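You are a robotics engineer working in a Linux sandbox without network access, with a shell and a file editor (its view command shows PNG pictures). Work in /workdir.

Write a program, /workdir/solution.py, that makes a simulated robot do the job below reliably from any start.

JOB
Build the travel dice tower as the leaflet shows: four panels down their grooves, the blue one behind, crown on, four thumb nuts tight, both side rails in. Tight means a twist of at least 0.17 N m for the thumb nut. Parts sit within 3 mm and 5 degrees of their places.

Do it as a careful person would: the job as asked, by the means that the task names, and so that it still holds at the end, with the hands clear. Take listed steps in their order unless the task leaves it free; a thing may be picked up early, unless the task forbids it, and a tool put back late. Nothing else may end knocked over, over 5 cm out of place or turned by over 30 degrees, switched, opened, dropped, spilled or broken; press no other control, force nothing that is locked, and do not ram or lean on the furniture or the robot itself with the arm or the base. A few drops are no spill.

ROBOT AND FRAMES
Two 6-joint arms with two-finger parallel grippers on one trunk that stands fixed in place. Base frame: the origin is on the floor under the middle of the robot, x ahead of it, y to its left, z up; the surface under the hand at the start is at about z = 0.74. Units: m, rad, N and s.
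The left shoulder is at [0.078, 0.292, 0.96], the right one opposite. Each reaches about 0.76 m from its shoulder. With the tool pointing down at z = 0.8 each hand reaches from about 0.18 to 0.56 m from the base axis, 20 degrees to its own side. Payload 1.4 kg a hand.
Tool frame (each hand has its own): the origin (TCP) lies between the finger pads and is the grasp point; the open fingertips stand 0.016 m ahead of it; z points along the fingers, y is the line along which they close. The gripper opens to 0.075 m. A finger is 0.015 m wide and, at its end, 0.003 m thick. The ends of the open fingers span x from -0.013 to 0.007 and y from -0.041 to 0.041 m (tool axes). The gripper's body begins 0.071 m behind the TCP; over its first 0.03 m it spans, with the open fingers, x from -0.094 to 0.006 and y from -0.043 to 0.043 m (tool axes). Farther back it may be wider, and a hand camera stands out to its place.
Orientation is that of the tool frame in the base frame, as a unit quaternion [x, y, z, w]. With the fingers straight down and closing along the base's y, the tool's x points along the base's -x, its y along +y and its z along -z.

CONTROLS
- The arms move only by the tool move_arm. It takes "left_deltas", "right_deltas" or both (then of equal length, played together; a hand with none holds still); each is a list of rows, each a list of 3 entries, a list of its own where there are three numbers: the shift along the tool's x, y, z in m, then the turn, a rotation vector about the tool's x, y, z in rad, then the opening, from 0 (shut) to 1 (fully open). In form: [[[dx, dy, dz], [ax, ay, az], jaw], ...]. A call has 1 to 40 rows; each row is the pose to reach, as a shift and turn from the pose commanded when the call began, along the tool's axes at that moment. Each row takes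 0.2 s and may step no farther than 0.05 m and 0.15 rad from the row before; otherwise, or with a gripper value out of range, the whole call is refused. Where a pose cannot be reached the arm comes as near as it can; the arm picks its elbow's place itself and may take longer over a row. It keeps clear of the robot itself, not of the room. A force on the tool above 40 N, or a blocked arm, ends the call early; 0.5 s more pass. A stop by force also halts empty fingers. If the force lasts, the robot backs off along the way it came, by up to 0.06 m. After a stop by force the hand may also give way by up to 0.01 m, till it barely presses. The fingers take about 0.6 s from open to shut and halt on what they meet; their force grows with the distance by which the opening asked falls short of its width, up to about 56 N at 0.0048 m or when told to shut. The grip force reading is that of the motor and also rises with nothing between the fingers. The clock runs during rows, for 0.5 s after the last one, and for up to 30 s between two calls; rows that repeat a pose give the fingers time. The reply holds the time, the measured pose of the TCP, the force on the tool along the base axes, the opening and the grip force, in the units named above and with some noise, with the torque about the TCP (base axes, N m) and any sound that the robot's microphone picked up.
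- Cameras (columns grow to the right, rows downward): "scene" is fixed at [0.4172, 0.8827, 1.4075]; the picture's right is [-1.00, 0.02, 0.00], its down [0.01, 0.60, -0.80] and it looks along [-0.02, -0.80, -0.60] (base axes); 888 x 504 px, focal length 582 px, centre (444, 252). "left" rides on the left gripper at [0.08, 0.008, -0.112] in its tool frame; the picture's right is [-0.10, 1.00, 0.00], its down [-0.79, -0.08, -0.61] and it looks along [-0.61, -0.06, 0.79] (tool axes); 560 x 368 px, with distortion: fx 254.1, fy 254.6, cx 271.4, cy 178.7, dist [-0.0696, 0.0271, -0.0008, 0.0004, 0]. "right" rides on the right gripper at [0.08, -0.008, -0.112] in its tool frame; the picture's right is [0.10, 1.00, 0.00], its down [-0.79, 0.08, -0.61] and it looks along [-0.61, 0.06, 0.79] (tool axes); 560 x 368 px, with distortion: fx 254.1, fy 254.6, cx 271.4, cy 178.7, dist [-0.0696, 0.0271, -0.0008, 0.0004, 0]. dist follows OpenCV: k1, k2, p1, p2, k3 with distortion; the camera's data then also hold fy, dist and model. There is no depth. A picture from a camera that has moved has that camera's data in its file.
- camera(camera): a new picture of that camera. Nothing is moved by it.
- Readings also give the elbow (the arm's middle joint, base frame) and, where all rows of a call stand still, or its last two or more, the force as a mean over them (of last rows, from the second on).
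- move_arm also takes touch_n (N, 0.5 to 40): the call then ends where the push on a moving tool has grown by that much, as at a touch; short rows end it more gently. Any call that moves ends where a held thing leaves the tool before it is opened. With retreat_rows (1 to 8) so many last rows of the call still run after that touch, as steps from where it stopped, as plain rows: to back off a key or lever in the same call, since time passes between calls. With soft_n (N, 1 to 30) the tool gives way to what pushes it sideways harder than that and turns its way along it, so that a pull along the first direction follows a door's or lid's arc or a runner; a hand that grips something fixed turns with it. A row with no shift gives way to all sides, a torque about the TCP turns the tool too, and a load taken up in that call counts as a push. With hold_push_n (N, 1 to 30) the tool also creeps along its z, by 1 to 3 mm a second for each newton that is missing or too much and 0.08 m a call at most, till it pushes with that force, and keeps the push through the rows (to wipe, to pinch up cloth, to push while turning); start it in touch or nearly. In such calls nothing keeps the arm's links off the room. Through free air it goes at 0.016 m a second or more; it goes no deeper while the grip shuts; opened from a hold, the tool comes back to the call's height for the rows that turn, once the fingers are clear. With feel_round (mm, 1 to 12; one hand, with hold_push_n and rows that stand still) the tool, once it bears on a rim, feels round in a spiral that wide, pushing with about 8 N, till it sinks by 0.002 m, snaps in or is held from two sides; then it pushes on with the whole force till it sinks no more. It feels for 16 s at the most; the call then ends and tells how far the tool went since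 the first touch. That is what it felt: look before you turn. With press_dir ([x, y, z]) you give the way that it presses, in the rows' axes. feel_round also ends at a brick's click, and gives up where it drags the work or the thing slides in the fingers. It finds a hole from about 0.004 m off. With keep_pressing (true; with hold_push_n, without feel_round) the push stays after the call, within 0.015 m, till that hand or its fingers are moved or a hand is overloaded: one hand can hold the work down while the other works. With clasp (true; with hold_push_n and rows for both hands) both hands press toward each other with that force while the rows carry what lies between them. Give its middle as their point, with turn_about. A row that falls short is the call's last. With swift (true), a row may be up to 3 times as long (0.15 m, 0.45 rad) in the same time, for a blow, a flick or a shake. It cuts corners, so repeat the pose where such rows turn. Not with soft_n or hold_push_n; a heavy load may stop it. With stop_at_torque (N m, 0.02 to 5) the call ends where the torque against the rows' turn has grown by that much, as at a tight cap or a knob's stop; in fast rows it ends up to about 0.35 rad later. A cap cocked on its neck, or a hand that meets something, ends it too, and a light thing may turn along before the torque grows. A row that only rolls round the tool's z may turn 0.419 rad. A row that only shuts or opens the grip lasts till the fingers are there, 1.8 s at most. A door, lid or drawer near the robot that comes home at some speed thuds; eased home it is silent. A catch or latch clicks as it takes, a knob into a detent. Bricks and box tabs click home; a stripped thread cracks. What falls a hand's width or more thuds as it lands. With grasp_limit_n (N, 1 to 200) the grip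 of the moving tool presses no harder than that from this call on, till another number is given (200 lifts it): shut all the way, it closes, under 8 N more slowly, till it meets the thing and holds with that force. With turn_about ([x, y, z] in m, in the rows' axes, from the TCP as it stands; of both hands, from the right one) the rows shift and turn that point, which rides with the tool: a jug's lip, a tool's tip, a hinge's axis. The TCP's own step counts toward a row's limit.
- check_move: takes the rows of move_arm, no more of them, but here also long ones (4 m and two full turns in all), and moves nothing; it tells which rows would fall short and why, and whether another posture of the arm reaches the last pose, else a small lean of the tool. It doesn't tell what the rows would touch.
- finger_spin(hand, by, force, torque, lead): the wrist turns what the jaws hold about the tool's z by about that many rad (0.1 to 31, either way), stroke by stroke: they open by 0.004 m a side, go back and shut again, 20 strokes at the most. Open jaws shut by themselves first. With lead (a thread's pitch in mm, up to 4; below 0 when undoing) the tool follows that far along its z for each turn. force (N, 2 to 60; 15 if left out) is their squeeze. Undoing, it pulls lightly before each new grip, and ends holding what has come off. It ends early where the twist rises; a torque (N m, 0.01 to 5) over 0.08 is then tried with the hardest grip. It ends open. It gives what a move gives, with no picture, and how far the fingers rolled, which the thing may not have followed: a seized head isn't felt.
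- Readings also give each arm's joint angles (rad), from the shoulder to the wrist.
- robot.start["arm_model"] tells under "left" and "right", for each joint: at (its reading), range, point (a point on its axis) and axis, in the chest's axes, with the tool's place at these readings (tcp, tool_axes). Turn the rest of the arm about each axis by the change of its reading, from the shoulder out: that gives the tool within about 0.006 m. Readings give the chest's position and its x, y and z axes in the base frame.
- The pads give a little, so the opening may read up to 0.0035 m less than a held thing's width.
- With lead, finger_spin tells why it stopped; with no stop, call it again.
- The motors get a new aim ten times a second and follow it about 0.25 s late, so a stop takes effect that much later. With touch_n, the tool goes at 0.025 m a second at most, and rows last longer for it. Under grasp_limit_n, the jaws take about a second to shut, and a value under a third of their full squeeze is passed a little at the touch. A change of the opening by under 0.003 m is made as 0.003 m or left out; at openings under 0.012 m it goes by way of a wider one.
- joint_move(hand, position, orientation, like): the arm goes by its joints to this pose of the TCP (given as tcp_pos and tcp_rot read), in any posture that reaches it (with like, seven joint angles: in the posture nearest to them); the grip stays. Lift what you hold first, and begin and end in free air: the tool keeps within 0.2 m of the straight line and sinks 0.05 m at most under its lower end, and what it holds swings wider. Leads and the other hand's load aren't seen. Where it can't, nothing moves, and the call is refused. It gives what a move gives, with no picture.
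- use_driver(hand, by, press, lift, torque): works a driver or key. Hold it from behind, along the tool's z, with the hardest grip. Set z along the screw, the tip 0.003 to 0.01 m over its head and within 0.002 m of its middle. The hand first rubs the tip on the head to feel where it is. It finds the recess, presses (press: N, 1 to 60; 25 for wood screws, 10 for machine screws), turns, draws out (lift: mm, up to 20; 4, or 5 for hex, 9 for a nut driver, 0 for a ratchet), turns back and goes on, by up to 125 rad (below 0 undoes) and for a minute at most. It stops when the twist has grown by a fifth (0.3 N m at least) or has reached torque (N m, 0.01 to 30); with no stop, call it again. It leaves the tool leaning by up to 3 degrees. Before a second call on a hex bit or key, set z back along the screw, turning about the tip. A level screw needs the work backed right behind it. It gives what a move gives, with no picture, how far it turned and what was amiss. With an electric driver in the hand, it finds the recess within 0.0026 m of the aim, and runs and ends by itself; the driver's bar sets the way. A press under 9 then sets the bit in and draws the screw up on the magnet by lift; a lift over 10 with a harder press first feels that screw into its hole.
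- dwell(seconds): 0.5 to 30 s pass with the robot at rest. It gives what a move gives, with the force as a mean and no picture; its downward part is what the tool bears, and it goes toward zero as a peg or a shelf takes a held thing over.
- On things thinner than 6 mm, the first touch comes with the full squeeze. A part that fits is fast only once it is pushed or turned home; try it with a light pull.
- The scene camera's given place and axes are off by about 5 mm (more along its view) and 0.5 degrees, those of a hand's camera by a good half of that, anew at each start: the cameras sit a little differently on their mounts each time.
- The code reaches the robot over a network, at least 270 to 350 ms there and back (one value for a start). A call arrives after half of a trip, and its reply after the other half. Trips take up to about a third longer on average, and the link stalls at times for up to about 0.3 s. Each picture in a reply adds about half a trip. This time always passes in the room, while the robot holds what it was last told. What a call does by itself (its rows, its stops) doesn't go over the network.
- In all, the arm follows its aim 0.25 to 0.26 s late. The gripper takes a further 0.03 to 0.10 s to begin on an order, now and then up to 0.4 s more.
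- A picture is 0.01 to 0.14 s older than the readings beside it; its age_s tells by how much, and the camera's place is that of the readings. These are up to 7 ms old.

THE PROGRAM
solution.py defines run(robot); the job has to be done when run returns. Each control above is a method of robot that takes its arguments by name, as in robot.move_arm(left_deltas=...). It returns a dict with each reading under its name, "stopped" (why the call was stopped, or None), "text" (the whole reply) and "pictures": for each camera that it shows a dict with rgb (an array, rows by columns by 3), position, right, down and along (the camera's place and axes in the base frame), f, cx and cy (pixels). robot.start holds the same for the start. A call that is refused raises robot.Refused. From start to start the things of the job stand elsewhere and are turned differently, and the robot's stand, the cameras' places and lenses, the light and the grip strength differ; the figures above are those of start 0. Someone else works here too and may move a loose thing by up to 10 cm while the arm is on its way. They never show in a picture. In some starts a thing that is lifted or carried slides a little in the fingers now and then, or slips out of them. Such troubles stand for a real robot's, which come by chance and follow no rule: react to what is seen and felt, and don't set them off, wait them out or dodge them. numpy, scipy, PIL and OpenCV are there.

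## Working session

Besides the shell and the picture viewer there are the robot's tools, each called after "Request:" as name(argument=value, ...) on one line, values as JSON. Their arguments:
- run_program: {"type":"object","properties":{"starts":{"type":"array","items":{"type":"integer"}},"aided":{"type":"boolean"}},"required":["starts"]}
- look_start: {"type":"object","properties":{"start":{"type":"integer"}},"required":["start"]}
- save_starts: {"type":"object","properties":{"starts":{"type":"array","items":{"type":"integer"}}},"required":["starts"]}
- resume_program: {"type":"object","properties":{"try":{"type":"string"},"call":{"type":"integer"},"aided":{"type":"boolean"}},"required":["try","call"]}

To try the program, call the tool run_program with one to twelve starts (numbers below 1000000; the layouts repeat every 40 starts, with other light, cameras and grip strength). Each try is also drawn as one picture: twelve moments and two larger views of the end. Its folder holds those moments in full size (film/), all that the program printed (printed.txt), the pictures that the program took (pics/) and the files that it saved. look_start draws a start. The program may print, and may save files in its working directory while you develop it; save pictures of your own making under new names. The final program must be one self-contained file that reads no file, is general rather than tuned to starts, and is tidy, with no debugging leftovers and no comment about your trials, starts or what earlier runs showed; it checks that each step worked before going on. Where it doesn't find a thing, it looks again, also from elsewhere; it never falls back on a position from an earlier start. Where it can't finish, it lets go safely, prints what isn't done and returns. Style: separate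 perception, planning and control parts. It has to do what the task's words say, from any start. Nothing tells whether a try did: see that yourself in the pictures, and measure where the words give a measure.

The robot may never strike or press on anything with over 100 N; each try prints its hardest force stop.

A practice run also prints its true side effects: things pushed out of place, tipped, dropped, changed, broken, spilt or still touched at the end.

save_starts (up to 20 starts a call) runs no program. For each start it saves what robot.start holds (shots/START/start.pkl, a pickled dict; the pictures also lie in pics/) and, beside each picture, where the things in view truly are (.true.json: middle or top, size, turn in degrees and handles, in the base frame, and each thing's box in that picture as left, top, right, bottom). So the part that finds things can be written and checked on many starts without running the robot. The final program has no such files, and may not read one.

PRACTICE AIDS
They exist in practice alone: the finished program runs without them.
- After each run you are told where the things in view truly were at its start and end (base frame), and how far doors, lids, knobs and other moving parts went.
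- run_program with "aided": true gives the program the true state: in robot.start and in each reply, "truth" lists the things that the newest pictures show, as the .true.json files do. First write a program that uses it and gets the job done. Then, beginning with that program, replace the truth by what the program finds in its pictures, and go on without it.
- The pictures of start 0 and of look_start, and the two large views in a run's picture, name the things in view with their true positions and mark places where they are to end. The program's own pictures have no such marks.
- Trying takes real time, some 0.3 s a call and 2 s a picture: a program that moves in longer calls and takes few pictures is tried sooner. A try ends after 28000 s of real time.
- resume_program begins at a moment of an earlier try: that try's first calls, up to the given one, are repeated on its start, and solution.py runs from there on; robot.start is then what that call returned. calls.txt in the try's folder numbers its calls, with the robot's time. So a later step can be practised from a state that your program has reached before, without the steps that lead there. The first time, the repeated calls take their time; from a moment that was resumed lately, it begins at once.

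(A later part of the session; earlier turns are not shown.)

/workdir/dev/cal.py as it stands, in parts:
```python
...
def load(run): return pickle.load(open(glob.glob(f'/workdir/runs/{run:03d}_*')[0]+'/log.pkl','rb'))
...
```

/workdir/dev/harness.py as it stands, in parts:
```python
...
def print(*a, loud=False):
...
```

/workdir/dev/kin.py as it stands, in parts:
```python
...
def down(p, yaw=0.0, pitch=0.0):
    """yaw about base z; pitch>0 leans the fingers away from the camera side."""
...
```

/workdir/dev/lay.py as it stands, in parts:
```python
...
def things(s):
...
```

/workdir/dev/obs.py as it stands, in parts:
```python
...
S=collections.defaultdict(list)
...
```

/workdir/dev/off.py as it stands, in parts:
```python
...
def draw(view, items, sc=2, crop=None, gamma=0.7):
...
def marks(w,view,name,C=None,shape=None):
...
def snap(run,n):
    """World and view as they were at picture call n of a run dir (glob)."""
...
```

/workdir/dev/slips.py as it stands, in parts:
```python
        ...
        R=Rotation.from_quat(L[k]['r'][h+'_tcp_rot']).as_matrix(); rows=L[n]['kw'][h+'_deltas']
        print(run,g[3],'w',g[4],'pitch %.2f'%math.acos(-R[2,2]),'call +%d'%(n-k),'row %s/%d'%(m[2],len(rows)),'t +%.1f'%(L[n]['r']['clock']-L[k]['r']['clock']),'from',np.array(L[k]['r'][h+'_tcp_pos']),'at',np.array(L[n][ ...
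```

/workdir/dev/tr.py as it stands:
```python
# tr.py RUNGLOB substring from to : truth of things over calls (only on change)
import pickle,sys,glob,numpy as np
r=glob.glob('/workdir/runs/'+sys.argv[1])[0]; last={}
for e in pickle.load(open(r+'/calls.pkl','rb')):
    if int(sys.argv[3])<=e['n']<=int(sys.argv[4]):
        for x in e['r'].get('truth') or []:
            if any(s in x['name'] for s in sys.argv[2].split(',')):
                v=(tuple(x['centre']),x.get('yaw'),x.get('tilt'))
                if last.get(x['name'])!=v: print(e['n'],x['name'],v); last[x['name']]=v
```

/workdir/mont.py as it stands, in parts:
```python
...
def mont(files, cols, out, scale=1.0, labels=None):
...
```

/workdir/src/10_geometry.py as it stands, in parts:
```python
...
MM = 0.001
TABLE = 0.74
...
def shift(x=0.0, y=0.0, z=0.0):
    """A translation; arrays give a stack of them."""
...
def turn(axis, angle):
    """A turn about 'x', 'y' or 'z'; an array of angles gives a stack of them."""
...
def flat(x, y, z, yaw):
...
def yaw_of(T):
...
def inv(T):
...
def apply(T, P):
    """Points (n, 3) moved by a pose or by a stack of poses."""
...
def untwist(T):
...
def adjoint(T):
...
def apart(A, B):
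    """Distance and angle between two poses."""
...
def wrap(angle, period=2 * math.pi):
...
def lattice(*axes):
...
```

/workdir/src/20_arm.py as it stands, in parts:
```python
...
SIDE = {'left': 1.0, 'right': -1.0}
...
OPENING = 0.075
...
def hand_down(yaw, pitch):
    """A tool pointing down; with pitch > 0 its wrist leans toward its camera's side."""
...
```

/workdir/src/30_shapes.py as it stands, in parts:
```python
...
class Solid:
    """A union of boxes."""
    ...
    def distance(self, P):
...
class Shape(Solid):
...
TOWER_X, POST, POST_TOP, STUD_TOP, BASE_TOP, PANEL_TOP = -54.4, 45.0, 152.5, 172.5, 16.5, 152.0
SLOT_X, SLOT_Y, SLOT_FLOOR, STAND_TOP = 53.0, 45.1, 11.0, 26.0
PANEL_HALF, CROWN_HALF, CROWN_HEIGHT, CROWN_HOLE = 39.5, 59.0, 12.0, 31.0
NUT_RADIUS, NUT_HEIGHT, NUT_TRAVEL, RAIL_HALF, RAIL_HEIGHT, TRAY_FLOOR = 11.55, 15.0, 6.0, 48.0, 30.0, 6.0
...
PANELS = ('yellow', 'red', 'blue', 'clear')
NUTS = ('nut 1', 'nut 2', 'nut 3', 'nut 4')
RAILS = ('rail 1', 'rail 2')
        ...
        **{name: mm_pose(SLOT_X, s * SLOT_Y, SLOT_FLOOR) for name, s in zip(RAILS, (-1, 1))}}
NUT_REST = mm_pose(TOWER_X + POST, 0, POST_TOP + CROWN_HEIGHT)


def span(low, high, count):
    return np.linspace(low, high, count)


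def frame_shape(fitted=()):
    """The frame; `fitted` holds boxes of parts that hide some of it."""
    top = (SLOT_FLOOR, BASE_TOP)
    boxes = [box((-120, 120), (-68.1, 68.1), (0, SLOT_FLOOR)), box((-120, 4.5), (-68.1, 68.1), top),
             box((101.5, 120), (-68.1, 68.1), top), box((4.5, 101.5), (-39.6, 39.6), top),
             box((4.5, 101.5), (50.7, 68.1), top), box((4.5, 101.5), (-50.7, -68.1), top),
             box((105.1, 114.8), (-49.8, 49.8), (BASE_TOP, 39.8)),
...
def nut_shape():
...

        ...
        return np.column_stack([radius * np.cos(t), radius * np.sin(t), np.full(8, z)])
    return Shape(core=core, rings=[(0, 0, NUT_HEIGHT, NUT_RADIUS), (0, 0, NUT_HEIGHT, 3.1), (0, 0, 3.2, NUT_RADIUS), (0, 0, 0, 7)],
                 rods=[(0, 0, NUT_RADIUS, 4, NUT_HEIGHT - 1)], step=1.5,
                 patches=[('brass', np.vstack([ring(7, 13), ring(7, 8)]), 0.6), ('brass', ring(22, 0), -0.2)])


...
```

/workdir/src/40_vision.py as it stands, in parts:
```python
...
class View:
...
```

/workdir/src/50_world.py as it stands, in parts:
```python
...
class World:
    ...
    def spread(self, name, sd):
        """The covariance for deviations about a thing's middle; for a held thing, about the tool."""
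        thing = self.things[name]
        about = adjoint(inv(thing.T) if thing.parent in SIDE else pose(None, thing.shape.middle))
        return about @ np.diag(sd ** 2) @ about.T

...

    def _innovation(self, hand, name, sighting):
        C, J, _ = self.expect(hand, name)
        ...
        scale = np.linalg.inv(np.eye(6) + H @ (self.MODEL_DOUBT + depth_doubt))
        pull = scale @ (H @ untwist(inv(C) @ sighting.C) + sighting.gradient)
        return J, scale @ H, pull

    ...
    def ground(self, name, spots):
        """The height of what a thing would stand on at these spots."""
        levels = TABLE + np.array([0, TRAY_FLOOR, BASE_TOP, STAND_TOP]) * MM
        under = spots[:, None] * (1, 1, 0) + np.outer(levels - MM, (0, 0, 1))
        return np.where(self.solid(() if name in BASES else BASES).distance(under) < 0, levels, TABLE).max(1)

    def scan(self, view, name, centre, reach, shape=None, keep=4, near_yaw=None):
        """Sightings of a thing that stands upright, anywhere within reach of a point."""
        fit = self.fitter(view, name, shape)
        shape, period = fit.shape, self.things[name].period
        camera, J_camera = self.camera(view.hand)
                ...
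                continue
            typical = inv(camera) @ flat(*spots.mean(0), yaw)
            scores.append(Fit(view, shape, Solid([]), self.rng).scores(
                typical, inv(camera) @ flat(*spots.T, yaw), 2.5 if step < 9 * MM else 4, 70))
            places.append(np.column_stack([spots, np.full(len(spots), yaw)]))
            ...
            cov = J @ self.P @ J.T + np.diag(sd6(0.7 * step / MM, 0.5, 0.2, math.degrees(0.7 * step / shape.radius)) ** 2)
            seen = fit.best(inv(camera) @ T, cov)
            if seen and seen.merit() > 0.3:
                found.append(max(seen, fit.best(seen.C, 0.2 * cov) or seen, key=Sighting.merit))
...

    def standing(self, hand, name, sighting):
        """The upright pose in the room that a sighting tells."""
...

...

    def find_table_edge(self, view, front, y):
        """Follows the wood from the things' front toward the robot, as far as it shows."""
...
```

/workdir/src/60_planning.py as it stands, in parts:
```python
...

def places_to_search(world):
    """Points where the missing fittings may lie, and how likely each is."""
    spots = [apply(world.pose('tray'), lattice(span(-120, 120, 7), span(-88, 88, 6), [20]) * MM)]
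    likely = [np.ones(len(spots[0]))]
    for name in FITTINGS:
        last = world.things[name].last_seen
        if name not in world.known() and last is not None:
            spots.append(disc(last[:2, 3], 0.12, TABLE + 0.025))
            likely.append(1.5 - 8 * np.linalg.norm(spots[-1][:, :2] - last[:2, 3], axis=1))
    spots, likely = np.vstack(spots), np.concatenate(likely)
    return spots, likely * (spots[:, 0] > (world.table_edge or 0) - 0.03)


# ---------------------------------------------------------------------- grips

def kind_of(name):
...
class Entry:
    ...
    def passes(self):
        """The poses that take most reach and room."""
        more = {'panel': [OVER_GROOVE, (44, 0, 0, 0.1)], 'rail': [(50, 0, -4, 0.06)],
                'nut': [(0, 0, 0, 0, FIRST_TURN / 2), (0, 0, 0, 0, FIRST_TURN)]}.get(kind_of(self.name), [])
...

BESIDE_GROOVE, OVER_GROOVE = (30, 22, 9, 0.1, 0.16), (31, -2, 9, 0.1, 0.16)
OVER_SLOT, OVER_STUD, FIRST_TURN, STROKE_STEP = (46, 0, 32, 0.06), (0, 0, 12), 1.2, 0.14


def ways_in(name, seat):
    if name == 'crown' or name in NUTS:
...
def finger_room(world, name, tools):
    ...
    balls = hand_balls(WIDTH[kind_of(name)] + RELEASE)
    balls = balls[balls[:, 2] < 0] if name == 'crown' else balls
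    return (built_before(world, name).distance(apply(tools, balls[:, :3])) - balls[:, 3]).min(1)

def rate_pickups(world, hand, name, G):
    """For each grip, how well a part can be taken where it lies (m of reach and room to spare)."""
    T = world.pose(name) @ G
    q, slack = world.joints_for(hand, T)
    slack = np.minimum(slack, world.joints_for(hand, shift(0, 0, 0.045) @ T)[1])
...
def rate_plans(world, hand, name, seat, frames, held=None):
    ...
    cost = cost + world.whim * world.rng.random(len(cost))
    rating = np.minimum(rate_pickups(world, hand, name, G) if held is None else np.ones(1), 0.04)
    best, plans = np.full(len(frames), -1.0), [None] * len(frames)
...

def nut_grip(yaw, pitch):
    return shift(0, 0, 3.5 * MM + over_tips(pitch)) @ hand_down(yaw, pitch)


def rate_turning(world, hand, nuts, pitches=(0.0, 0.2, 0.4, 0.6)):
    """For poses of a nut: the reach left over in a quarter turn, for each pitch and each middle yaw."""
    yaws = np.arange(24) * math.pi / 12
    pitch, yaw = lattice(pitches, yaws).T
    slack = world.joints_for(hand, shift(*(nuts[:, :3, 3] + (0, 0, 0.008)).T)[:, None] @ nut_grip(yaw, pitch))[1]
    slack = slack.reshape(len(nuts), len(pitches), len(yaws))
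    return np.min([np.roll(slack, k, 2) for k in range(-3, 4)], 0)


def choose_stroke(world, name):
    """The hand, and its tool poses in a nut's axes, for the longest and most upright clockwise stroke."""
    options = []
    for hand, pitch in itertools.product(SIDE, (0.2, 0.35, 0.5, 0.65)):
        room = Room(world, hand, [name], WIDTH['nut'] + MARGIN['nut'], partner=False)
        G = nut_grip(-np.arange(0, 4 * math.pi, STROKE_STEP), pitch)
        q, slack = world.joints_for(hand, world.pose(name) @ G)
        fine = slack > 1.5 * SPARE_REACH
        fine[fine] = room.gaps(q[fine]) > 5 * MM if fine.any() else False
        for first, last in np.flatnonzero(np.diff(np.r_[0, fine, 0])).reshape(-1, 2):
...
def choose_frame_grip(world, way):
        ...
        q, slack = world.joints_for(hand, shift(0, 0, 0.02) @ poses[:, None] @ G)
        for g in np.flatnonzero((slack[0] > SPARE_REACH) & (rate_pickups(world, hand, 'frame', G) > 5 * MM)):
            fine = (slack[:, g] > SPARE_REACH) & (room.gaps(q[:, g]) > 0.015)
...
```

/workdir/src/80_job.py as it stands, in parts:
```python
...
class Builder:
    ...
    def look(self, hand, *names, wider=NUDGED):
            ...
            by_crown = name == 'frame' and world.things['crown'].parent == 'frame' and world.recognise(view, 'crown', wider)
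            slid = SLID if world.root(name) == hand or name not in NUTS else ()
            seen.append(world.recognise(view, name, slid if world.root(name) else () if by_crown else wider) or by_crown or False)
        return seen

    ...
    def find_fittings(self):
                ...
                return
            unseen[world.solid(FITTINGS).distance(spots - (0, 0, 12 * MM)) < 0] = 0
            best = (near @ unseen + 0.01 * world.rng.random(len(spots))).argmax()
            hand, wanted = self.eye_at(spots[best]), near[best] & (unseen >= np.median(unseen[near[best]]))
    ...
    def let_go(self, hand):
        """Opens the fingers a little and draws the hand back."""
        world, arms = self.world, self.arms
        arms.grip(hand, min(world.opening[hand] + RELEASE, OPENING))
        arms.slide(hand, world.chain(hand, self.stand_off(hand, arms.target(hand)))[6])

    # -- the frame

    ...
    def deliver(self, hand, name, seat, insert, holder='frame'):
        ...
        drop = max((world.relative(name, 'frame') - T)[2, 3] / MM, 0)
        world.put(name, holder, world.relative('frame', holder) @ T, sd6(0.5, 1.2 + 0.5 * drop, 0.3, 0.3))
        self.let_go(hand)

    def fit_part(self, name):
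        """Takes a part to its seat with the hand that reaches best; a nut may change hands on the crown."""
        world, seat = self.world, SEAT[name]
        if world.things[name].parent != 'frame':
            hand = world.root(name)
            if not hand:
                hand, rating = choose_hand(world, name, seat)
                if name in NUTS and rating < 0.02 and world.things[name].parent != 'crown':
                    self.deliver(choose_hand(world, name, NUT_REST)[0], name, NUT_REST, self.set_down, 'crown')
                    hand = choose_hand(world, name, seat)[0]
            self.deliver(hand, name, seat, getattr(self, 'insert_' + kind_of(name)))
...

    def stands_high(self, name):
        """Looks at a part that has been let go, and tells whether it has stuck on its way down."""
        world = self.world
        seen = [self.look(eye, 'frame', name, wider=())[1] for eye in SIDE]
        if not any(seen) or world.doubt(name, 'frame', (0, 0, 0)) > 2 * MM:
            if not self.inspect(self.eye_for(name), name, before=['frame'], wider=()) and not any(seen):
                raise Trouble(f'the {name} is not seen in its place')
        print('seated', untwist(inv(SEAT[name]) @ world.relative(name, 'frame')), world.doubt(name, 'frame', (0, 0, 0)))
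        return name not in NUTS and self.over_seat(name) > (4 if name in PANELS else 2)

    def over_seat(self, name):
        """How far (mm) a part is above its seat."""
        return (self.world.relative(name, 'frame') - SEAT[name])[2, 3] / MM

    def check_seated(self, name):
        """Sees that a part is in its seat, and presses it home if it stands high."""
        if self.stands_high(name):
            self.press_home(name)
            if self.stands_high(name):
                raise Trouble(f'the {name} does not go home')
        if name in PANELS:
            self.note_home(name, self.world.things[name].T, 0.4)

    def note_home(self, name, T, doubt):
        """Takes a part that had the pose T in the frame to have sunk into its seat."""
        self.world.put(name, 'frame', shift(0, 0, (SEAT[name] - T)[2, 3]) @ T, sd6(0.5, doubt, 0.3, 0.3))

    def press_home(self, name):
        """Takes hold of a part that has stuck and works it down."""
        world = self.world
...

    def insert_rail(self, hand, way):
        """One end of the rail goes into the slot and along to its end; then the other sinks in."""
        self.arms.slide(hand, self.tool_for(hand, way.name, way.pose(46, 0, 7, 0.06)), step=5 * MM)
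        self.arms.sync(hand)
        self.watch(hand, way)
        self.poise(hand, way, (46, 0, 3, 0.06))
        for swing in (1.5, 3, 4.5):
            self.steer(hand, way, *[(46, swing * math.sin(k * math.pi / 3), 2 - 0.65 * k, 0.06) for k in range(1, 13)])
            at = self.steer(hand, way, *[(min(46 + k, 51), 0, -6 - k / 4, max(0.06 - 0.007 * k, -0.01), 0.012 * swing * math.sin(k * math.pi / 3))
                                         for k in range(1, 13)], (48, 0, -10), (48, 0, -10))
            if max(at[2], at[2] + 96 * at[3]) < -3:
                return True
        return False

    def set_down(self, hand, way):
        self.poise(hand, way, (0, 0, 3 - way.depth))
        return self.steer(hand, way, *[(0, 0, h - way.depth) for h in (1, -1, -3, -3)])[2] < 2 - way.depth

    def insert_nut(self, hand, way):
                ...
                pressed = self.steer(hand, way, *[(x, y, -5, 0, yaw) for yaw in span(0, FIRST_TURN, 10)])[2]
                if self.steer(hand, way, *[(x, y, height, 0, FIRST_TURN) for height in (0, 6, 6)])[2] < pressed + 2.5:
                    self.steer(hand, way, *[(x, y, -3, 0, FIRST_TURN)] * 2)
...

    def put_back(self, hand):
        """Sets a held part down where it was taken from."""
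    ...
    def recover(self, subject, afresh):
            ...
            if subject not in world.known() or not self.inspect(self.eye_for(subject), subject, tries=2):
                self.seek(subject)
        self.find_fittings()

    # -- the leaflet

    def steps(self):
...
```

```bash
cd /workdir
cat > /tmp/e.py <<'E'
from dev.ed import *
# ---- shapes
sub(30,"""NUT_REST = mm_pose(TOWER_X + POST, 0, POST_TOP + CROWN_HEIGHT)
""","""NUT_REST = mm_pose(TOWER_X + POST, 0, POST_TOP + CROWN_HEIGHT)
# The ways in which a nut comes to rest: upright, on its rim, upside down.
POSTURES = [np.eye(4), mm_pose(-9, 0, NUT_RADIUS) @ turn('y', math.pi / 2), mm_pose(0, 0, NUT_HEIGHT) @ turn('y', math.pi)]


def posture_of(T):
    return 1 - round(T[2, 2])


def level(T):
    \"\"\"The level pose under a thing at rest; for a nut on its rim, x runs along the nut's axis.\"\"\"
    return T @ inv(POSTURES[posture_of(T)])
""")
sub(30,"""rings=[(0, 0, NUT_HEIGHT, NUT_RADIUS), (0, 0, NUT_HEIGHT, 3.1), (0, 0, 3.2, NUT_RADIUS), (0, 0, 0, 7)],
                 rods=[(0, 0, NUT_RADIUS, 4, NUT_HEIGHT - 1)], step=1.5,""","""rods=[(0, 0, NUT_RADIUS, 4, NUT_HEIGHT - 1)], step=1.5,
                 rings=[(0, 0, NUT_HEIGHT, NUT_RADIUS), (0, 0, NUT_HEIGHT, 3.1), (0, 0, 3.2, NUT_RADIUS), (0, 0, 0, 7), (0, 0, 0, 3.1)],""")
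# ---- world
sub(50,"""        \"\"\"The covariance for deviations about a thing's middle; for a held thing, about the tool.\"\"\"
        thing = self.things[name]
        about = adjoint(inv(thing.T) if thing.parent in SIDE else pose(None, thing.shape.middle))""",
"""        \"\"\"The covariance for deviations in the parent's axes: about a thing's middle or, if it is held, the tool.\"\"\"
        thing = self.things[name]
        about = adjoint(inv(thing.T) if thing.parent in SIDE else pose(thing.T[:3, :3].T, thing.shape.middle))""")
cut(50,"    def _innovation(self","        pull = scale","""    def _blind_spot(self, hand, name, C):
        \"\"\"What edges tell badly: a nut's distance, and how a panel seen edge-on sits along the pads.\"\"\"
        if name in PANELS and self.things[name].parent == hand:
            return self.spread(name, sd_in_pads(6, 6) * (1, 0, 1, 0, 1, 0))
        ray = np.r_[inv(C)[:3, 3], 0, 0, 0] * self.NUT_DEPTH_DOUBT * (name in NUTS)
        return np.outer(ray, ray)

    def _innovation(self, hand, name, sighting):
        C, J, _ = self.expect(hand, name)
        H = sighting.information
        scale = np.linalg.inv(np.eye(6) + H @ (self.MODEL_DOUBT + self._blind_spot(hand, name, C)))
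""")
sub(50,"""np.array([0, TRAY_FLOOR, BASE_TOP, STAND_TOP]) * MM""","""np.array([0, TRAY_FLOOR, BASE_TOP, STAND_TOP, POST_TOP + CROWN_HEIGHT]) * MM""")
sub(50,"""        return np.where(self.solid(() if name in BASES else BASES).distance(under) < 0, levels, TABLE).max(1)""",
"""        bearers = () if name in BASES else BASES + ('crown',) * (name in NUTS)
        return np.where(self.solid(bearers).distance(under) < 0, levels, TABLE).max(1)""")
sub(50,"""keep=4, near_yaw=None):
        \"\"\"Sightings of a thing that stands upright, anywhere within reach of a point.\"\"\"
        fit = self.fitter(view, name, shape)
        shape, period = fit.shape, self.things[name].period""","""keep=4, near_yaw=None, posture=0):
        \"\"\"Sightings of a thing at rest in this posture, anywhere within reach of a point.\"\"\"
        fit = self.fitter(view, name, shape)
        shape, period, lean = fit.shape, 2 * math.pi if posture == 1 else self.things[name].period, POSTURES[posture]""")
sub(50,"""            typical = inv(camera) @ flat(*spots.mean(0), yaw)
            scores.append(Fit(view, shape, Solid([]), self.rng).scores(
                typical, inv(camera) @ flat(*spots.T, yaw), 2.5 if step < 9 * MM else 4, 70))""","""            typical = inv(camera) @ flat(*spots.mean(0), yaw) @ lean
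            scores.append(Fit(view, shape, Solid([]), self.rng).scores(
                typical, inv(camera) @ flat(*spots.T, yaw) @ lean, 2.5 if step < 9 * MM else 4, 70))""")
sub(50,"""            seen = fit.best(inv(camera) @ T, cov)
""","""            cov = adjoint(inv(lean)) @ cov @ adjoint(inv(lean)).T
            seen = fit.best(inv(camera) @ T @ lean, cov)
""")
cut(50,"    def standing(self","    def find_table_edge","""    def at_rest(self, hand, name, sighting):
        \"\"\"The pose of rest in the room that a sighting tells.\"\"\"
        T = self.camera(hand)[0] @ sighting.C
        L = level(T)
        return flat(L[0, 3], L[1, 3], self.ground(name, L[None, :3, 3])[0], yaw_of(L)) @ POSTURES[posture_of(T)]

    def adopt(self, hand, name, sighting):
        \"\"\"Takes a sighting of a thing at rest as its first.\"\"\"
        self.put(name, None, self.at_rest(hand, name, sighting), sd6(30, 0.3, 0.1, 10))
        self.accept(hand, name, sighting)

    def spot_fittings(self, view, names, centre, reach, leads):
        \"\"\"Searches a view for the missing ones of these like parts.

        Two views have to agree on each; `leads` holds the poses that only one has shown so far.
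        \"\"\"
        missing, thing, fresh = [name for name in names if name not in self.known()], self.things[names[0]], []
        may_have_fallen = names == NUTS and any(self.things[name].last_seen is not None for name in missing)
        found = [seen for posture in range(3 if may_have_fallen else len(missing) > 0)
                 for seen in self.scan(view, missing[0], centre, reach, keep=4 + 2 * len(names), posture=posture)]
        for seen in sorted(found, key=Sighting.merit, reverse=True):
            T = level(self.at_rest(view.hand, names[0], seen))
            foot = apply(T, thing.shape.points * (0.8, 0.8, 0) + (0, 0, 4 * MM))
            if (not missing or seen.merit() < (0.42 if names == NUTS else 0.56) or seen.colour < 0.6
                    or (self.solid(self.things).distance(foot) < 0.5 * MM).mean() > 0.05):
                continue
            if any(apart(T, L)[0] < 6 * MM and abs(wrap(yaw_of(T) - yaw_of(L), thing.period or 0.1)) < 0.1 for L in leads):
                self.adopt(view.hand, missing.pop(0), seen)
            else:
                fresh.append(T)
        taken = self.solid(self.things)
        leads[:] = [L for L in fresh + leads if taken.distance(apply(L, thing.shape.middle)) > 3 * MM]

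""")
E
python /tmp/e.py && cat > dev/t18.py <<'E'
# posture discrimination on pictures of nuts: t18.py RUN n1 n2 ..
exec(open('/workdir/dev/off.py').read())
def truth_at(run,n):
    d=_g.glob('/workdir/runs/'+run)[0]
    return [x for e in pickle.load(open(d+'/calls.pkl','rb')) if e['n']==n for x in e['r'].get('truth') or [] if 'nut' in x['name']]
ims=[];lab=[]
for n in map(int,sys.argv[2:]):
    w,v=snap(sys.argv[1],n)
    for k in NUTS: w.forget(k)
    for x in truth_at(sys.argv[1],n):
        c=np.array(x['centre'])
        if x['tilt']<20 and c[2]>0.9: continue
        cam=w.camera(v.hand)[0]
        if not v.shows(apply(inv(cam),c[None]))[0]: continue
        t=time.time(); S=[w.scan(v,'nut 1',c,0.02,keep=3,posture=p)[:1] for p in range(3)]
        print(n,x['tilt'],x['yaw'],'d %.2f'%np.linalg.norm(c-cam[:3,3]),[('%.2f'%s[0].merit() if s else '-') for s in S],'%.1fs'%(time.time()-t), round(math.degrees(yaw_of(level(cam@S[1][0].C)))) if S[1] else '')
        u,vv=v.project(apply(inv(cam),c[None]))[0].astype(int); u,vv=np.clip(u,35,525),np.clip(vv,35,333)
        b=max((s[0] for s in S if s),key=Sighting.merit,default=None)
        if b: ims.append(draw(v,marks(w,v,'nut 1',b.C),4,(u-35,vv-35,u+35,vv+35))); lab.append(n)
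mont(ims,6,'/workdir/v/m.png',1,lab)
E
python dev/t18.py 026_start47 331 333 335 342 344 354 356 358 366 368 376 378 388 390 392 394 410 412 414
```

```text
331 90 -87.0 d 0.27 ['0.43', '0.66', '0.40'] 1.9s -175
333 90 -87.0 d 0.24 ['0.38', '0.62', '0.39'] 1.6s -176
335 90 -87.0 d 0.35 ['0.49', '0.75', '0.48'] 1.7s -176
342 90 -87.0 d 0.20 ['0.34', '0.67', '0.36'] 1.9s -169
344 90 -87.0 d 0.20 ['0.36', '0.69', '0.33'] 1.9s -177
354 90 -87.0 d 0.29 ['0.37', '0.63', '0.40'] 1.5s -177
356 90 -87.0 d 0.38 ['0.51', '0.75', '0.52'] 1.5s -175
358 90 -87.0 d 0.21 ['0.32', '0.47', '0.31'] 1.5s -174
366 90 -87.0 d 0.21 ['0.37', '0.64', '0.37'] 1.9s -175
368 90 -87.0 d 0.19 ['0.41', '0.63', '0.50'] 1.7s 179
376 90 -87.0 d 0.20 ['0.44', '0.80', '0.42'] 1.9s -175
378 90 -87.0 d 0.20 ['0.35', '0.68', '0.32'] 1.6s -174
388 90 -87.0 d 0.29 ['0.37', '0.59', '0.39'] 1.4s -175
390 90 -87.0 d 0.35 ['0.49', '0.68', '0.43'] 1.4s -176
392 90 -87.0 d 0.26 ['0.44', '0.79', '0.39'] 1.8s -176
394 90 -87.0 d 0.20 ['0.41', '0.71', '0.41'] 1.8s -176
410 90 -119.0 d 0.21 ['0.40', '0.57', '0.38'] 1.8s 152
412 90 -119.0 d 0.20 ['0.53', '0.80', '0.47'] 2.0s 151
414 90 -119.0 d 0.20 ['0.59', '0.84', '0.48'] 1.8s 152
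```

View /workdir/v/m.png

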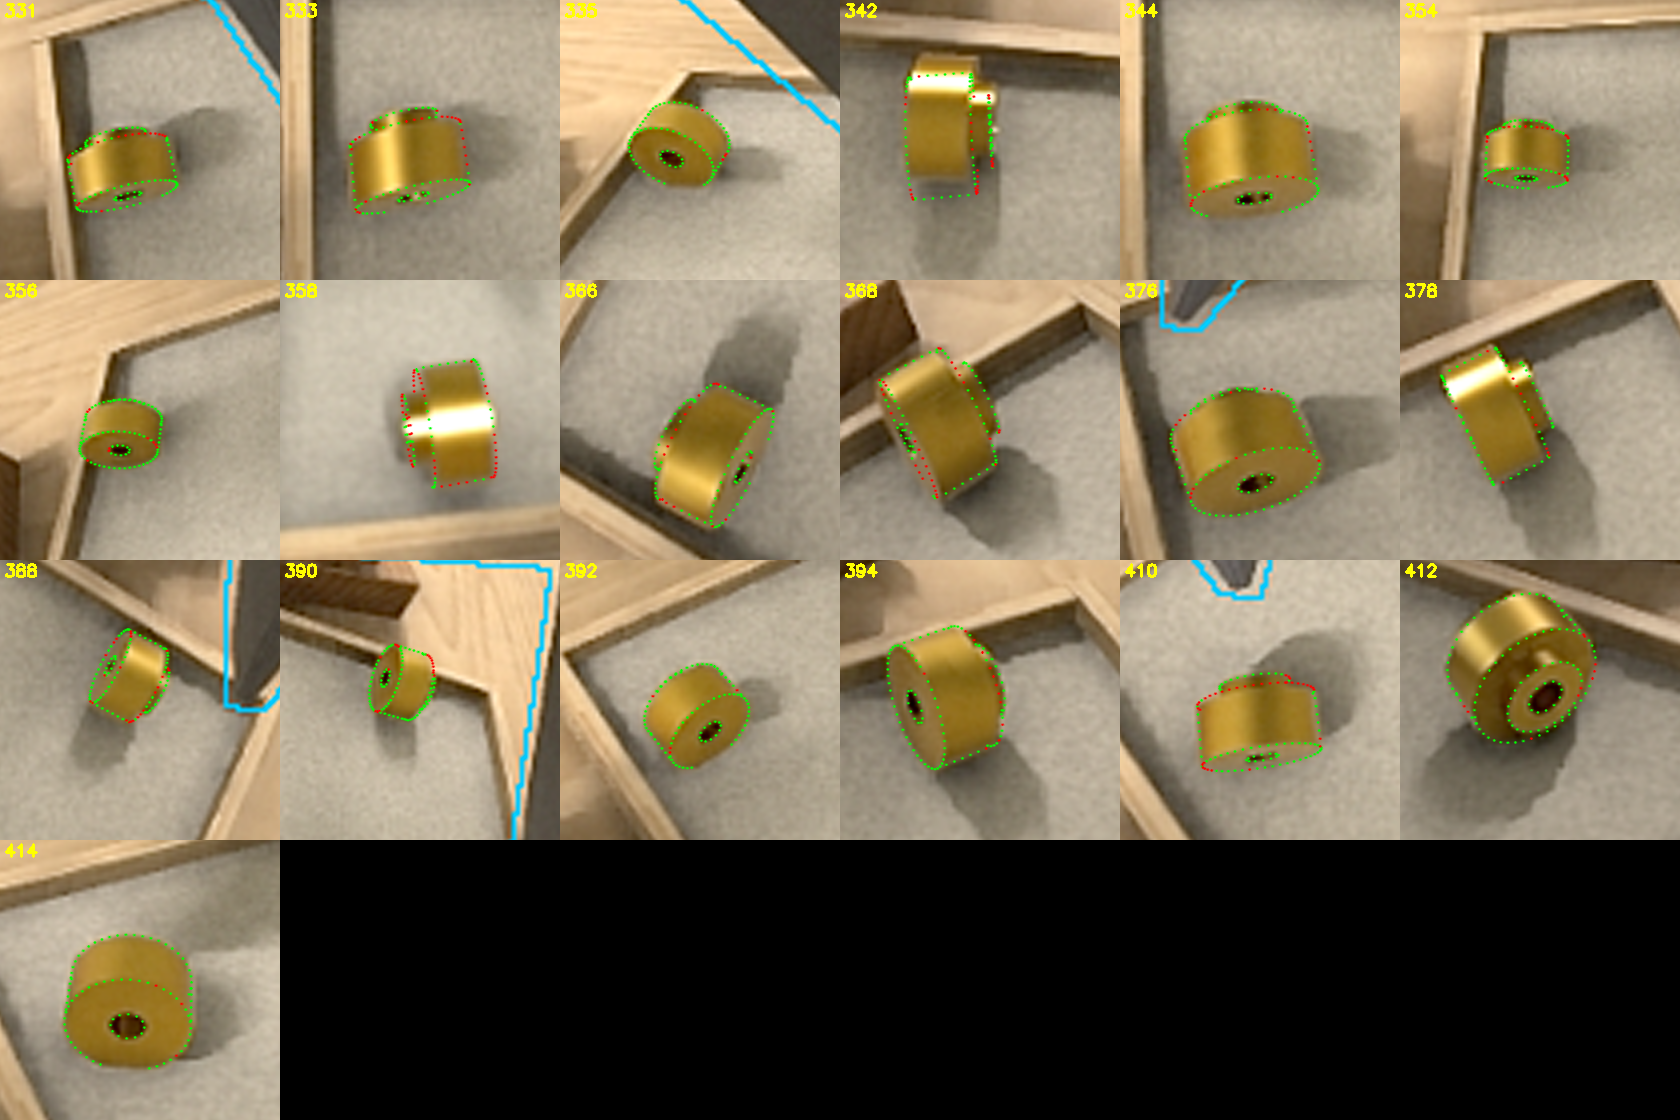

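```bash
cd /workdir && python dev/t18.py 026_start70 275 277 279 284 286 424 436 438 441; for r in 026_start55 026_start68 026_start49; do python dev/t18.py $r $(grep "see . nut" runs/$r/log.txt | grep -o "^\[[0-9]*" | tr -d '[' | head -60 | awk 'NR%4==1') | awk '$5<0.24'; done
```

```text
275 90 -49.0 d 0.20 ['0.40', '0.60', '0.39'] 2.0s -137
277 90 -49.0 d 0.21 ['0.49', '0.77', '0.46'] 1.6s -138
277 0 -84.0 d 0.71 ['0.44', '-', '0.39'] 0.8s 
277 0 -84.0 d 0.71 ['0.46', '0.33', '0.44'] 0.8s 118
279 90 -49.0 d 0.21 ['0.38', '0.75', '0.37'] 1.8s -139
284 90 -49.0 d 0.21 ['0.46', '0.76', '0.36'] 1.9s -137
286 90 -49.0 d 0.19 ['0.52', '0.65', '0.41'] 1.8s -138
424 90 -50.0 d 0.19 ['0.44', '0.70', '0.40'] 1.8s -140
436 90 -53.0 d 0.19 ['0.33', '0.67', '0.42'] 2.0s -141
438 90 -53.0 d 0.21 ['0.46', '0.70', '0.39'] 1.8s -143
441 90 -53.0 d 0.21 ['0.35', '0.66', '0.43'] 2.1s -141
195 0 -90.0 d 0.21 ['0.77', '0.48', '0.58'] 1.6s 38
195 0 179.0 d 0.21 ['0.84', '0.55', '0.61'] 1.6s -114
195 0 -90.0 d 0.19 ['0.84', '0.44', '0.60'] 2.1s -132
225 0 -90.0 d 0.21 ['0.80', '0.45', '0.64'] 1.8s -142
225 0 -90.0 d 0.19 ['0.79', '0.43', '0.59'] 1.9s -170
255 0 -90.0 d 0.23 ['0.65', '0.47', '0.58'] 1.8s -129
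255 0 -90.0 d 0.21 ['0.79', '0.57', '0.57'] 2.0s -111
279 0 -90.0 d 0.20 ['0.71', '0.45', '0.54'] 1.9s -172
209 0 -139.0 d 0.23 ['0.69', '0.47', '0.57'] 1.7s -109
209 0 -84.0 d 0.21 ['0.66', '0.53', '0.62'] 1.7s -117
249 0 -84.0 d 0.21 ['0.79', '0.46', '0.56'] 1.9s 38
249 0 -139.0 d 0.21 ['0.71', '0.45', '0.59'] 1.7s -114
283 0 -84.0 d 0.17 ['0.86', '0.39', '0.62'] 2.0s 49
283 0 -84.0 d 0.19 ['0.79', '0.53', '0.55'] 1.6s 64
328 1 -85.0 d 0.16 ['0.38', '0.32', '0.32'] 1.7s -127
185 0 -96.0 d 0.18 ['0.71', '0.47', '0.59'] 1.9s 150
185 0 -96.0 d 0.14 ['0.73', '0.41', '0.60'] 1.9s 50
185 0 -96.0 d 0.17 ['0.58', '0.43', '0.55'] 1.9s 0
233 0 -96.0 d 0.20 ['0.70', '0.48', '0.66'] 1.8s -43
233 0 -175.0 d 0.18 ['0.37', '0.44', '0.42'] 1.6s 177
```

```bash
cd /workdir && cat > /tmp/e.py <<'E'
from dev.ed import *
# ---- planning
cut(60,"def places_to_search(world):","# ---------------------------------------------------------------------- grips",'''def places_to_search(world):
    """Points where the missing fittings may lie, and how likely each is. Each new try searches wider."""
    spots = [apply(world.pose('tray'), lattice(span(-120, 120, 7), span(-88, 88, 6), [0]) * MM)]
    likely, radius = [np.ones(len(spots[0]))], 0.1 + 8 * world.whim
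    for name in FITTINGS:
        last = world.things[name].last_seen
        if name not in world.known() and last is not None:
            spots.append(disc(last[:2, 3], radius, TABLE))
            likely.append(1.5 - np.linalg.norm(spots[-1][:, :2] - last[:2, 3], axis=1) / radius)
    spots, likely = np.vstack(spots), np.concatenate(likely)
    spots[:, 2] = world.ground(NUTS[0], spots) + 14 * MM
    return spots, likely * (spots[:, 0] > (world.table_edge or 0) - 0.03)


''')
sub(60,"""    balls = balls[balls[:, 2] < 0] if name == 'crown' else balls""","""    balls = balls[balls[:, 2] < 0] if name in ('crown',) + NUTS else balls""")
sub(60,'''def rate_pickups(world, hand, name, G):
    """For each grip, how well a part can be taken where it lies (m of reach and room to spare)."""
    T = world.pose(name) @ G
''','''def rate_pickups(world, hand, name, T):
    """For each tool pose, how well a part can be taken or left there (m of reach and room to spare)."""
''')
sub(60,"rate_pickups(world, hand, name, G) if held is None","rate_pickups(world, hand, name, world.pose(name) @ G) if held is None")
sub(60,"rate_pickups(world, hand, 'frame', G) > 5 * MM","rate_pickups(world, hand, 'frame', poses[0] @ G) > 5 * MM")
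cut(60,"def nut_grip(yaw, pitch):","def rate_turning",'''def nut_grip(yaw, pitch):
    """Tool poses that put the middle of the pads' ends on a nut's rim."""
    return shift(0, 0, (9.5 + 3 * np.abs(np.sin(pitch))) * MM) @ hand_down(yaw, pitch) @ shift(MM, 0, -10.5 * MM)


def choose_tumble(world, name):
    """The hand, the grip and the tool's pose over the tray that leave a fallen nut most nearly upright."""
    T, pitches, yaws = world.pose(name), np.arange(-0.7, 0.85, 0.1), np.arange(12) * math.pi / 6
    takes = level(T) @ shift(0, 0, MM) @ nut_grip(*lattice(yaws[::6 if posture_of(T) == 1 else 1], pitches).T)
    spots = apply(world.pose('tray'), lattice(span(-90, 90, 5), span(-60, 60, 3), [TRAY_FLOOR + 2]) * MM)
    spots = spots[world.solid(set(FITTINGS) - {name}).distance(spots) > 30 * MM]
    leaves = (shift(*spots.T)[:, None] @ nut_grip(*lattice(yaws, pitches).T)).reshape(-1, 4, 4)
    upright, options = np.minimum((inv(takes) @ T)[:, :3, 2] @ leaves[:, 2, :3].T, 0.95), []
    for hand in SIDE:
        spare = np.minimum(rate_pickups(world, hand, name, takes)[:, None], rate_pickups(world, hand, name, leaves))
        score = upright + 10 * np.minimum(spare, 0.02) - 9 * (spare < 3 * MM) + 10 * world.whim * world.rng.random(spare.shape)
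        take, leave = np.unravel_index(score.argmax(), score.shape)
        options += [(score.max(), hand, inv(T) @ takes[take], leaves[leave])] * (score.max() > -2)
    return max(options, key=lambda option: option[0], default=(0, None, None, None))[1:]


''')
sub(60,"G = nut_grip(-np.arange(0, 4 * math.pi, STROKE_STEP), pitch)","G = shift(0, 0, 0.8 * MM) @ nut_grip(-np.arange(0, 4 * math.pi, STROKE_STEP), pitch)")
sub(60,"'rail': [(50, 0, -4, 0.06)]","'rail': [(50, 0, -4, 0.08)]")
sub(60,"(46, 0, 32, 0.06)","(44, 0, 32, 0.09)")
# ---- job
sub(80,"""            slid = SLID if world.root(name) == hand or name not in NUTS else ()
            seen.append(world.recognise(view, name, slid if world.root(name) else () if by_crown else wider) or by_crown or False)
""","""            if world.root(name):
                leeway = SLID[:1 + (name not in NUTS)] if name not in NUTS or world.root(name) == hand else ()
            else:
                leeway = () if by_crown or name != 'frame' and world.base(name) == 'frame' else wider
            seen.append(world.recognise(view, name, leeway) or by_crown or False)
""")
sub(80,"""    def fit_part(self, name):
        \"\"\"Takes a part to its seat with the hand that reaches best; a nut may change hands on the crown.\"\"\"
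        world, seat = self.world, SEAT[name]
        if world.things[name].parent != 'frame':
            hand = world.root(name)
            if not hand:
                hand, rating = choose_hand(world, name, seat)
                if name in NUTS and rating < 0.02 and world.things[name].parent != 'crown':
""","""    def fit_part(self, name):
        \"\"\"Takes a part to its seat with the hand that reaches best; a nut may change hands on the crown.\"\"\"
        world, seat = self.world, SEAT[name]
        if world.things[name].parent != 'frame' or name in RAILS and self.stands_high(name):
            hand = world.root(name)
            if not hand:
                self.stand_up(name)
                hand, rating = choose_hand(world, name, seat)
                if name in NUTS and rating < 0.02 and world.pose(name)[2, 3] < TABLE + 0.1:
""")
cut(80,"    def stands_high(self","    def note_home",'''    def stands_high(self, name):
        """Looks at a part that has been let go, and tells whether it has stuck on its way down."""
        world, eyes = self.world, []
        seen = any([self.look(eye, 'frame', name, wider=())[1] for eye in SIDE])
        for bearable in (1, 1.3) if name in RAILS else (2,):
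            if not seen or max(world.doubt(name, 'frame', end) for end in ends_of(name)) > bearable * MM:
                seen |= self.inspect(self.eye_for(name), name, before=['frame'], unlike=eyes, wider=())
                eyes.append(world.camera(self.eye_for(name))[0][:3, 3])
        if not seen:
            raise Trouble(f'the {name} is not seen in its place')
        print('seated', untwist(inv(SEAT[name]) @ world.relative(name, 'frame')), self.over_seat(name), max(world.doubt(name, 'frame', end) for end in ends_of(name)))
        return self.over_seat(name) > {'panel': 4, 'crown': 2, 'rail': 2.7, 'nut': math.inf}[kind_of(name)]

    def over_seat(self, name):
        """How far (mm) a part is above its seat, at its higher end."""
        return (apply(self.world.relative(name, 'frame'), ends_of(name))[:, 2].max() - SEAT[name][2, 3]) / MM

    def check_seated(self, name):
        """Sees that a part is in its seat; a panel or the crown is pressed home if it stands high."""
        high = self.stands_high(name)
        if high and name not in RAILS:
            self.press_home(name)
            high = self.stands_high(name)
        if high:
            raise Trouble(f'the {name} does not go home')
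        if name in PANELS:
            self.note_home(name, self.world.things[name].T, 0.4)

''')
sub(60,"""def ways_in(name, seat):""","""def ends_of(name):
    \"\"\"The points of a part's foot that tell whether it is down.\"\"\"
    return np.outer((-1, 1), (RAIL_HALF * MM * (name in RAILS), 0, 0))


def ways_in(name, seat):""")
sub(80,"""        world.put(name, holder, world.relative('frame', holder) @ T, sd6(0.5, 1.2 + 0.5 * drop, 0.3, 0.3))
""","""        world.put(name, holder, world.relative('frame', holder) @ T, sd6(0.5, 1.2 + 0.5 * drop, 0.3, 0.3))
        if name in RAILS:
            world.loosen(name, np.array([2 * MM, 0, 1.5 * MM, 0, 0.04, 0]))
""")
cut(80,"    def insert_rail(self","    def set_down",'''    def insert_rail(self, hand, way):
        """One end of the rail goes into the slot and, clear of its floor, along to its end; then the other sinks in."""
        self.arms.slide(hand, self.tool_for(hand, way.name, way.pose(44, 0, 7, 0.09)), step=5 * MM)
        self.arms.sync(hand)
        self.watch(hand, way)
        self.poise(hand, way, (44, 0, 3, 0.09))
        for swing in (1.5, 3, 4.5):
            self.steer(hand, way, *[(44, swing * math.sin(k * math.pi / 3), 2 - 0.65 * k, 0.09) for k in range(1, 13)])
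            self.steer(hand, way, *[(reach, 0, -3.5, 0.09) for reach in span(45, 54 + swing / 2, 8)])
            at = self.steer(hand, way, *[(55 - k / 4, 0, -4 - 0.45 * k, max(0.09 - 0.01 * k, -0.01), 0.012 * swing * math.sin(k * math.pi / 3))
                                         for k in range(1, 13)], (48, 0, -10), (48, 0, -10))
            if max(at[2], at[2] + 96 * at[3]) < -4:
                return True
            self.steer(hand, way, (48, 0, -4, 0.04), (46, 0, -1, 0.09))
        return False

''')
sub(80,"""                if self.steer(hand, way, *[(x, y, height, 0, FIRST_TURN) for height in (0, 6, 6)])[2] < pressed + 2.5:""",
"""                pulled = self.steer(hand, way, *[(x, y, height, 0, FIRST_TURN) for height in (0, 6, 6, 6)])[2]
                if pulled < min(pressed + 2.2, 2):""")
sub(80,"""        world, arms = self.world, self.arms
        hand, G = choose_stroke(world, name)
""","""        world, arms = self.world, self.arms
        if world.things[name].parent != 'frame':
            self.fit_part(name)
        hand, G = choose_stroke(world, name)
""")
sub(80,"""    def put_back(self, hand):""",'''    def study_nut(self, name):
        """Looks closely at a loose nut from several sides, and notes which way up it lies."""
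        world, hand, eyes, merits = self.world, self.eye_for(name), [], np.zeros(3)
        middle = apply(world.pose(name), world.things[name].shape.middle)
        for _ in range(3):
            eyes.append(self.face(hand, [marks_of(world, name)], (0.14, 0.2), eyes, steep=0))
            self.look(hand, 'tray', 'frame')
            found = [world.scan(world.latest[hand], name, middle, 0.02, keep=3, posture=k)[:1] for k in range(3)]
            merits += [sum(seen.merit() for seen in one) for one in found]
        print('postures', merits)
        if merits.max() < 1.3 or not found[merits.argmax()]:
            world.forget(name)
            raise Trouble(f'the {name} is not where it was')
        world.adopt(hand, name, found[merits.argmax()][0])

    def stand_up(self, name):
        """Rights a fallen nut: the hand takes it leaning one way and sets it down leaning the other."""
        world, arms = self.world, self.arms
        for _ in range(4):
            if not posture_of(world.pose(name)):
                return
            hand, grip, T = choose_tumble(world, name)
            if hand is None:
                raise Trouble(f'the fallen {name} is out of reach')
            self.take(hand, name, grip)
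            arms.slide(hand, shift(0, 0, 0.035) @ arms.target(hand), step=6 * MM)
            arms.go(hand, world.joints_for(hand, shift(0, 0, 0.03) @ T)[0])
            arms.settle(hand, T, within=1.5 * MM)
            world.put(name, None, world.pose(name), sd6(3, 3, 1, 1))
            self.let_go(hand)
            self.study_nut(name)
        raise Trouble(f'the {name} does not stand up')

    def put_back(self, hand):''')
sub(80,"""                self.seek(subject)
        self.find_fittings()
""","""                self.seek(subject)
        self.find_fittings()
        if subject in NUTS and world.things[subject].parent in (None, 'crown'):
            self.study_nut(subject)
""")
sub(80,"""            unseen[world.solid(FITTINGS).distance(spots - (0, 0, 12 * MM)) < 0] = 0
""","""            unseen[world.solid(FITTINGS).distance(spots - (0, 0, 6 * MM)) < 0] = 0
""")
E
python /tmp/e.py && cat > /tmp/t.py <<'E'
exec(open('/workdir/dev/off.py').read())
# stand-off trouble in 47
for pic in (335,368):
    w,v=snap('026_start47',pic+ (0))
    w2,_=snap('026_start47',{335:342,368:376}[pic])
    w.put('nut 4',None,w2.pose('nut 4'),sd6(1,1,1,1)); w.whim=0.005
    b=Builder.__new__(Builder); b.world=w
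    for h in SIDE:
        r,pl=rate_plans(w,h,'nut 4',SEAT['nut 4'],w.pose('frame')[None])
        if pl[0] is None: print(h,'none'); continue
        T=w.pose('nut 4')@pl[0][0]; q=b.stand_off(h,T)
        print(pic,h,r,'pitch %.2f'%math.acos(-T[2,2]),[ (Room(w,h,opening=o,partner=p).gaps(q[None])*1e3).round(1) for o in (OPENING,0.045) for p in ((),False)])
    w.put('nut 4',None,flat(0.412,-0.111,0.746,math.radians(-176))@POSTURES[1],sd6(1,1,1,1))
    t=time.time(); h,g,T=choose_tumble(w,'nut 4'); A=w.pose('nut 4')@g
    print(h,time.time()-t,'take pitch',math.asin(-A[2,0]),yaw_of(A),'leave',math.asin(-T[2,0]),yaw_of(T),T[:3,3],'up',(T@inv(g))[2,2])
E
python /tmp/t.py
```

```text
335 left [0.036] pitch 0.40 [array([-8.9]), array([-8.9]), array([-8.9]), array([-8.9])]
335 right [0.037] pitch 0.40 [array([-8.8]), array([-8.8]), array([-8.8]), array([-8.8])]Traceback (most recent call last):
  File "/tmp/t.py", line 14, in <module>
    t=time.time(); h,g,T=choose_tumble(w,'nut 4'); A=w.pose('nut 4')@g
                         ~~~~~~~~~~~~~^^^^^^^^^^^
  File "/workdir/src/60_planning.py", line 359, in choose_tumble
    options += [(score.max(), hand, inv(T) @ takes[take], leaves[leave])] * (score.max() > -2)
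               ~~~~~~~~~~~~~~~~~~~~~~~~~~~~~~~~~~~~~~~~~~~~~~~~~~~~~~~~~~~^~~~~~~~~~~~~~~~~~~~
TypeError: can't multiply sequence by non-int of type 'numpy.bool'
```

```bash
cd /workdir && python - <<'E'
from dev.ed import *
sub(60,"""        options += [(score.max(), hand, inv(T) @ takes[take], leaves[leave])] * (score.max() > -2)
""","""        if score.max() > -2:
            options.append((score.max(), hand, inv(T) @ takes[take], leaves[leave]))
""")
sub(50,"""        found = [seen for posture in range(3 if may_have_fallen else len(missing) > 0)
""","""        found = [seen for posture in range(3 if may_have_fallen else 1) if missing
""")
E
sed -i 's/^        print(pic,h,r,.*/&\n        q0=w.q[h]; w.q[h]=q; nearest(w,h); w.q[h]=q0/' /tmp/t.py; python /tmp/t.py
```

```text
335 left [0.036] pitch 0.40 [array([-8.9]), array([-8.9]), array([-8.9]), array([-8.9])]
   frame 9.1 [  88    0 -122   33]
   crown -8.9 [  88    0 -122   33]
   yellow 2.7 [  88    0 -122   33]
   fixed 35.2 arm0
335 right [0.037] pitch 0.40 [array([-8.8]), array([-8.8]), array([-8.8]), array([-8.8])]
   frame 9.2 [  88    0 -122   33]
   crown -8.8 [  88    0 -122   33]
   yellow 2.8 [  88    0 -122   33]
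   fixed 40.5 arm0
right 0.17393207550048828 take pitch 0.4999999999999998 -3.07177948351002 leave -0.7 1.5707963267948963 [ 0.407 -0.318  0.768] up 0.9320390859672263
368 left [0.036] pitch 0.40 [array([-41.6]), array([-10.5]), array([-41.6]), array([-10.5])]
   frame 7.8 [  88    0 -122   33]
   crown -10.5 [  88    0 -122   33]
   yellow 1.1 [  88    0 -122   33]
   nut 3 19.9 [  88    0 -122   33]
   fixed 35.4 arm0
368 right [0.037] pitch 0.40 [array([-46.3]), array([-10.4]), array([-46.3]), array([-10.4])]
   frame 7.9 [  88    0 -122   33]
   crown -10.4 [  88    0 -122   33]
   yellow 1.1 [  88    0 -122   33]
   nut 3 19.9 [  88    0 -122   33]
   fixed 40.2 arm0
right 0.14532804489135742 take pitch 0.4999999999999998 -3.07177948351002 leave -0.7 1.5707963267948963 [ 0.408 -0.319  0.768] up 0.9320390859672263
```

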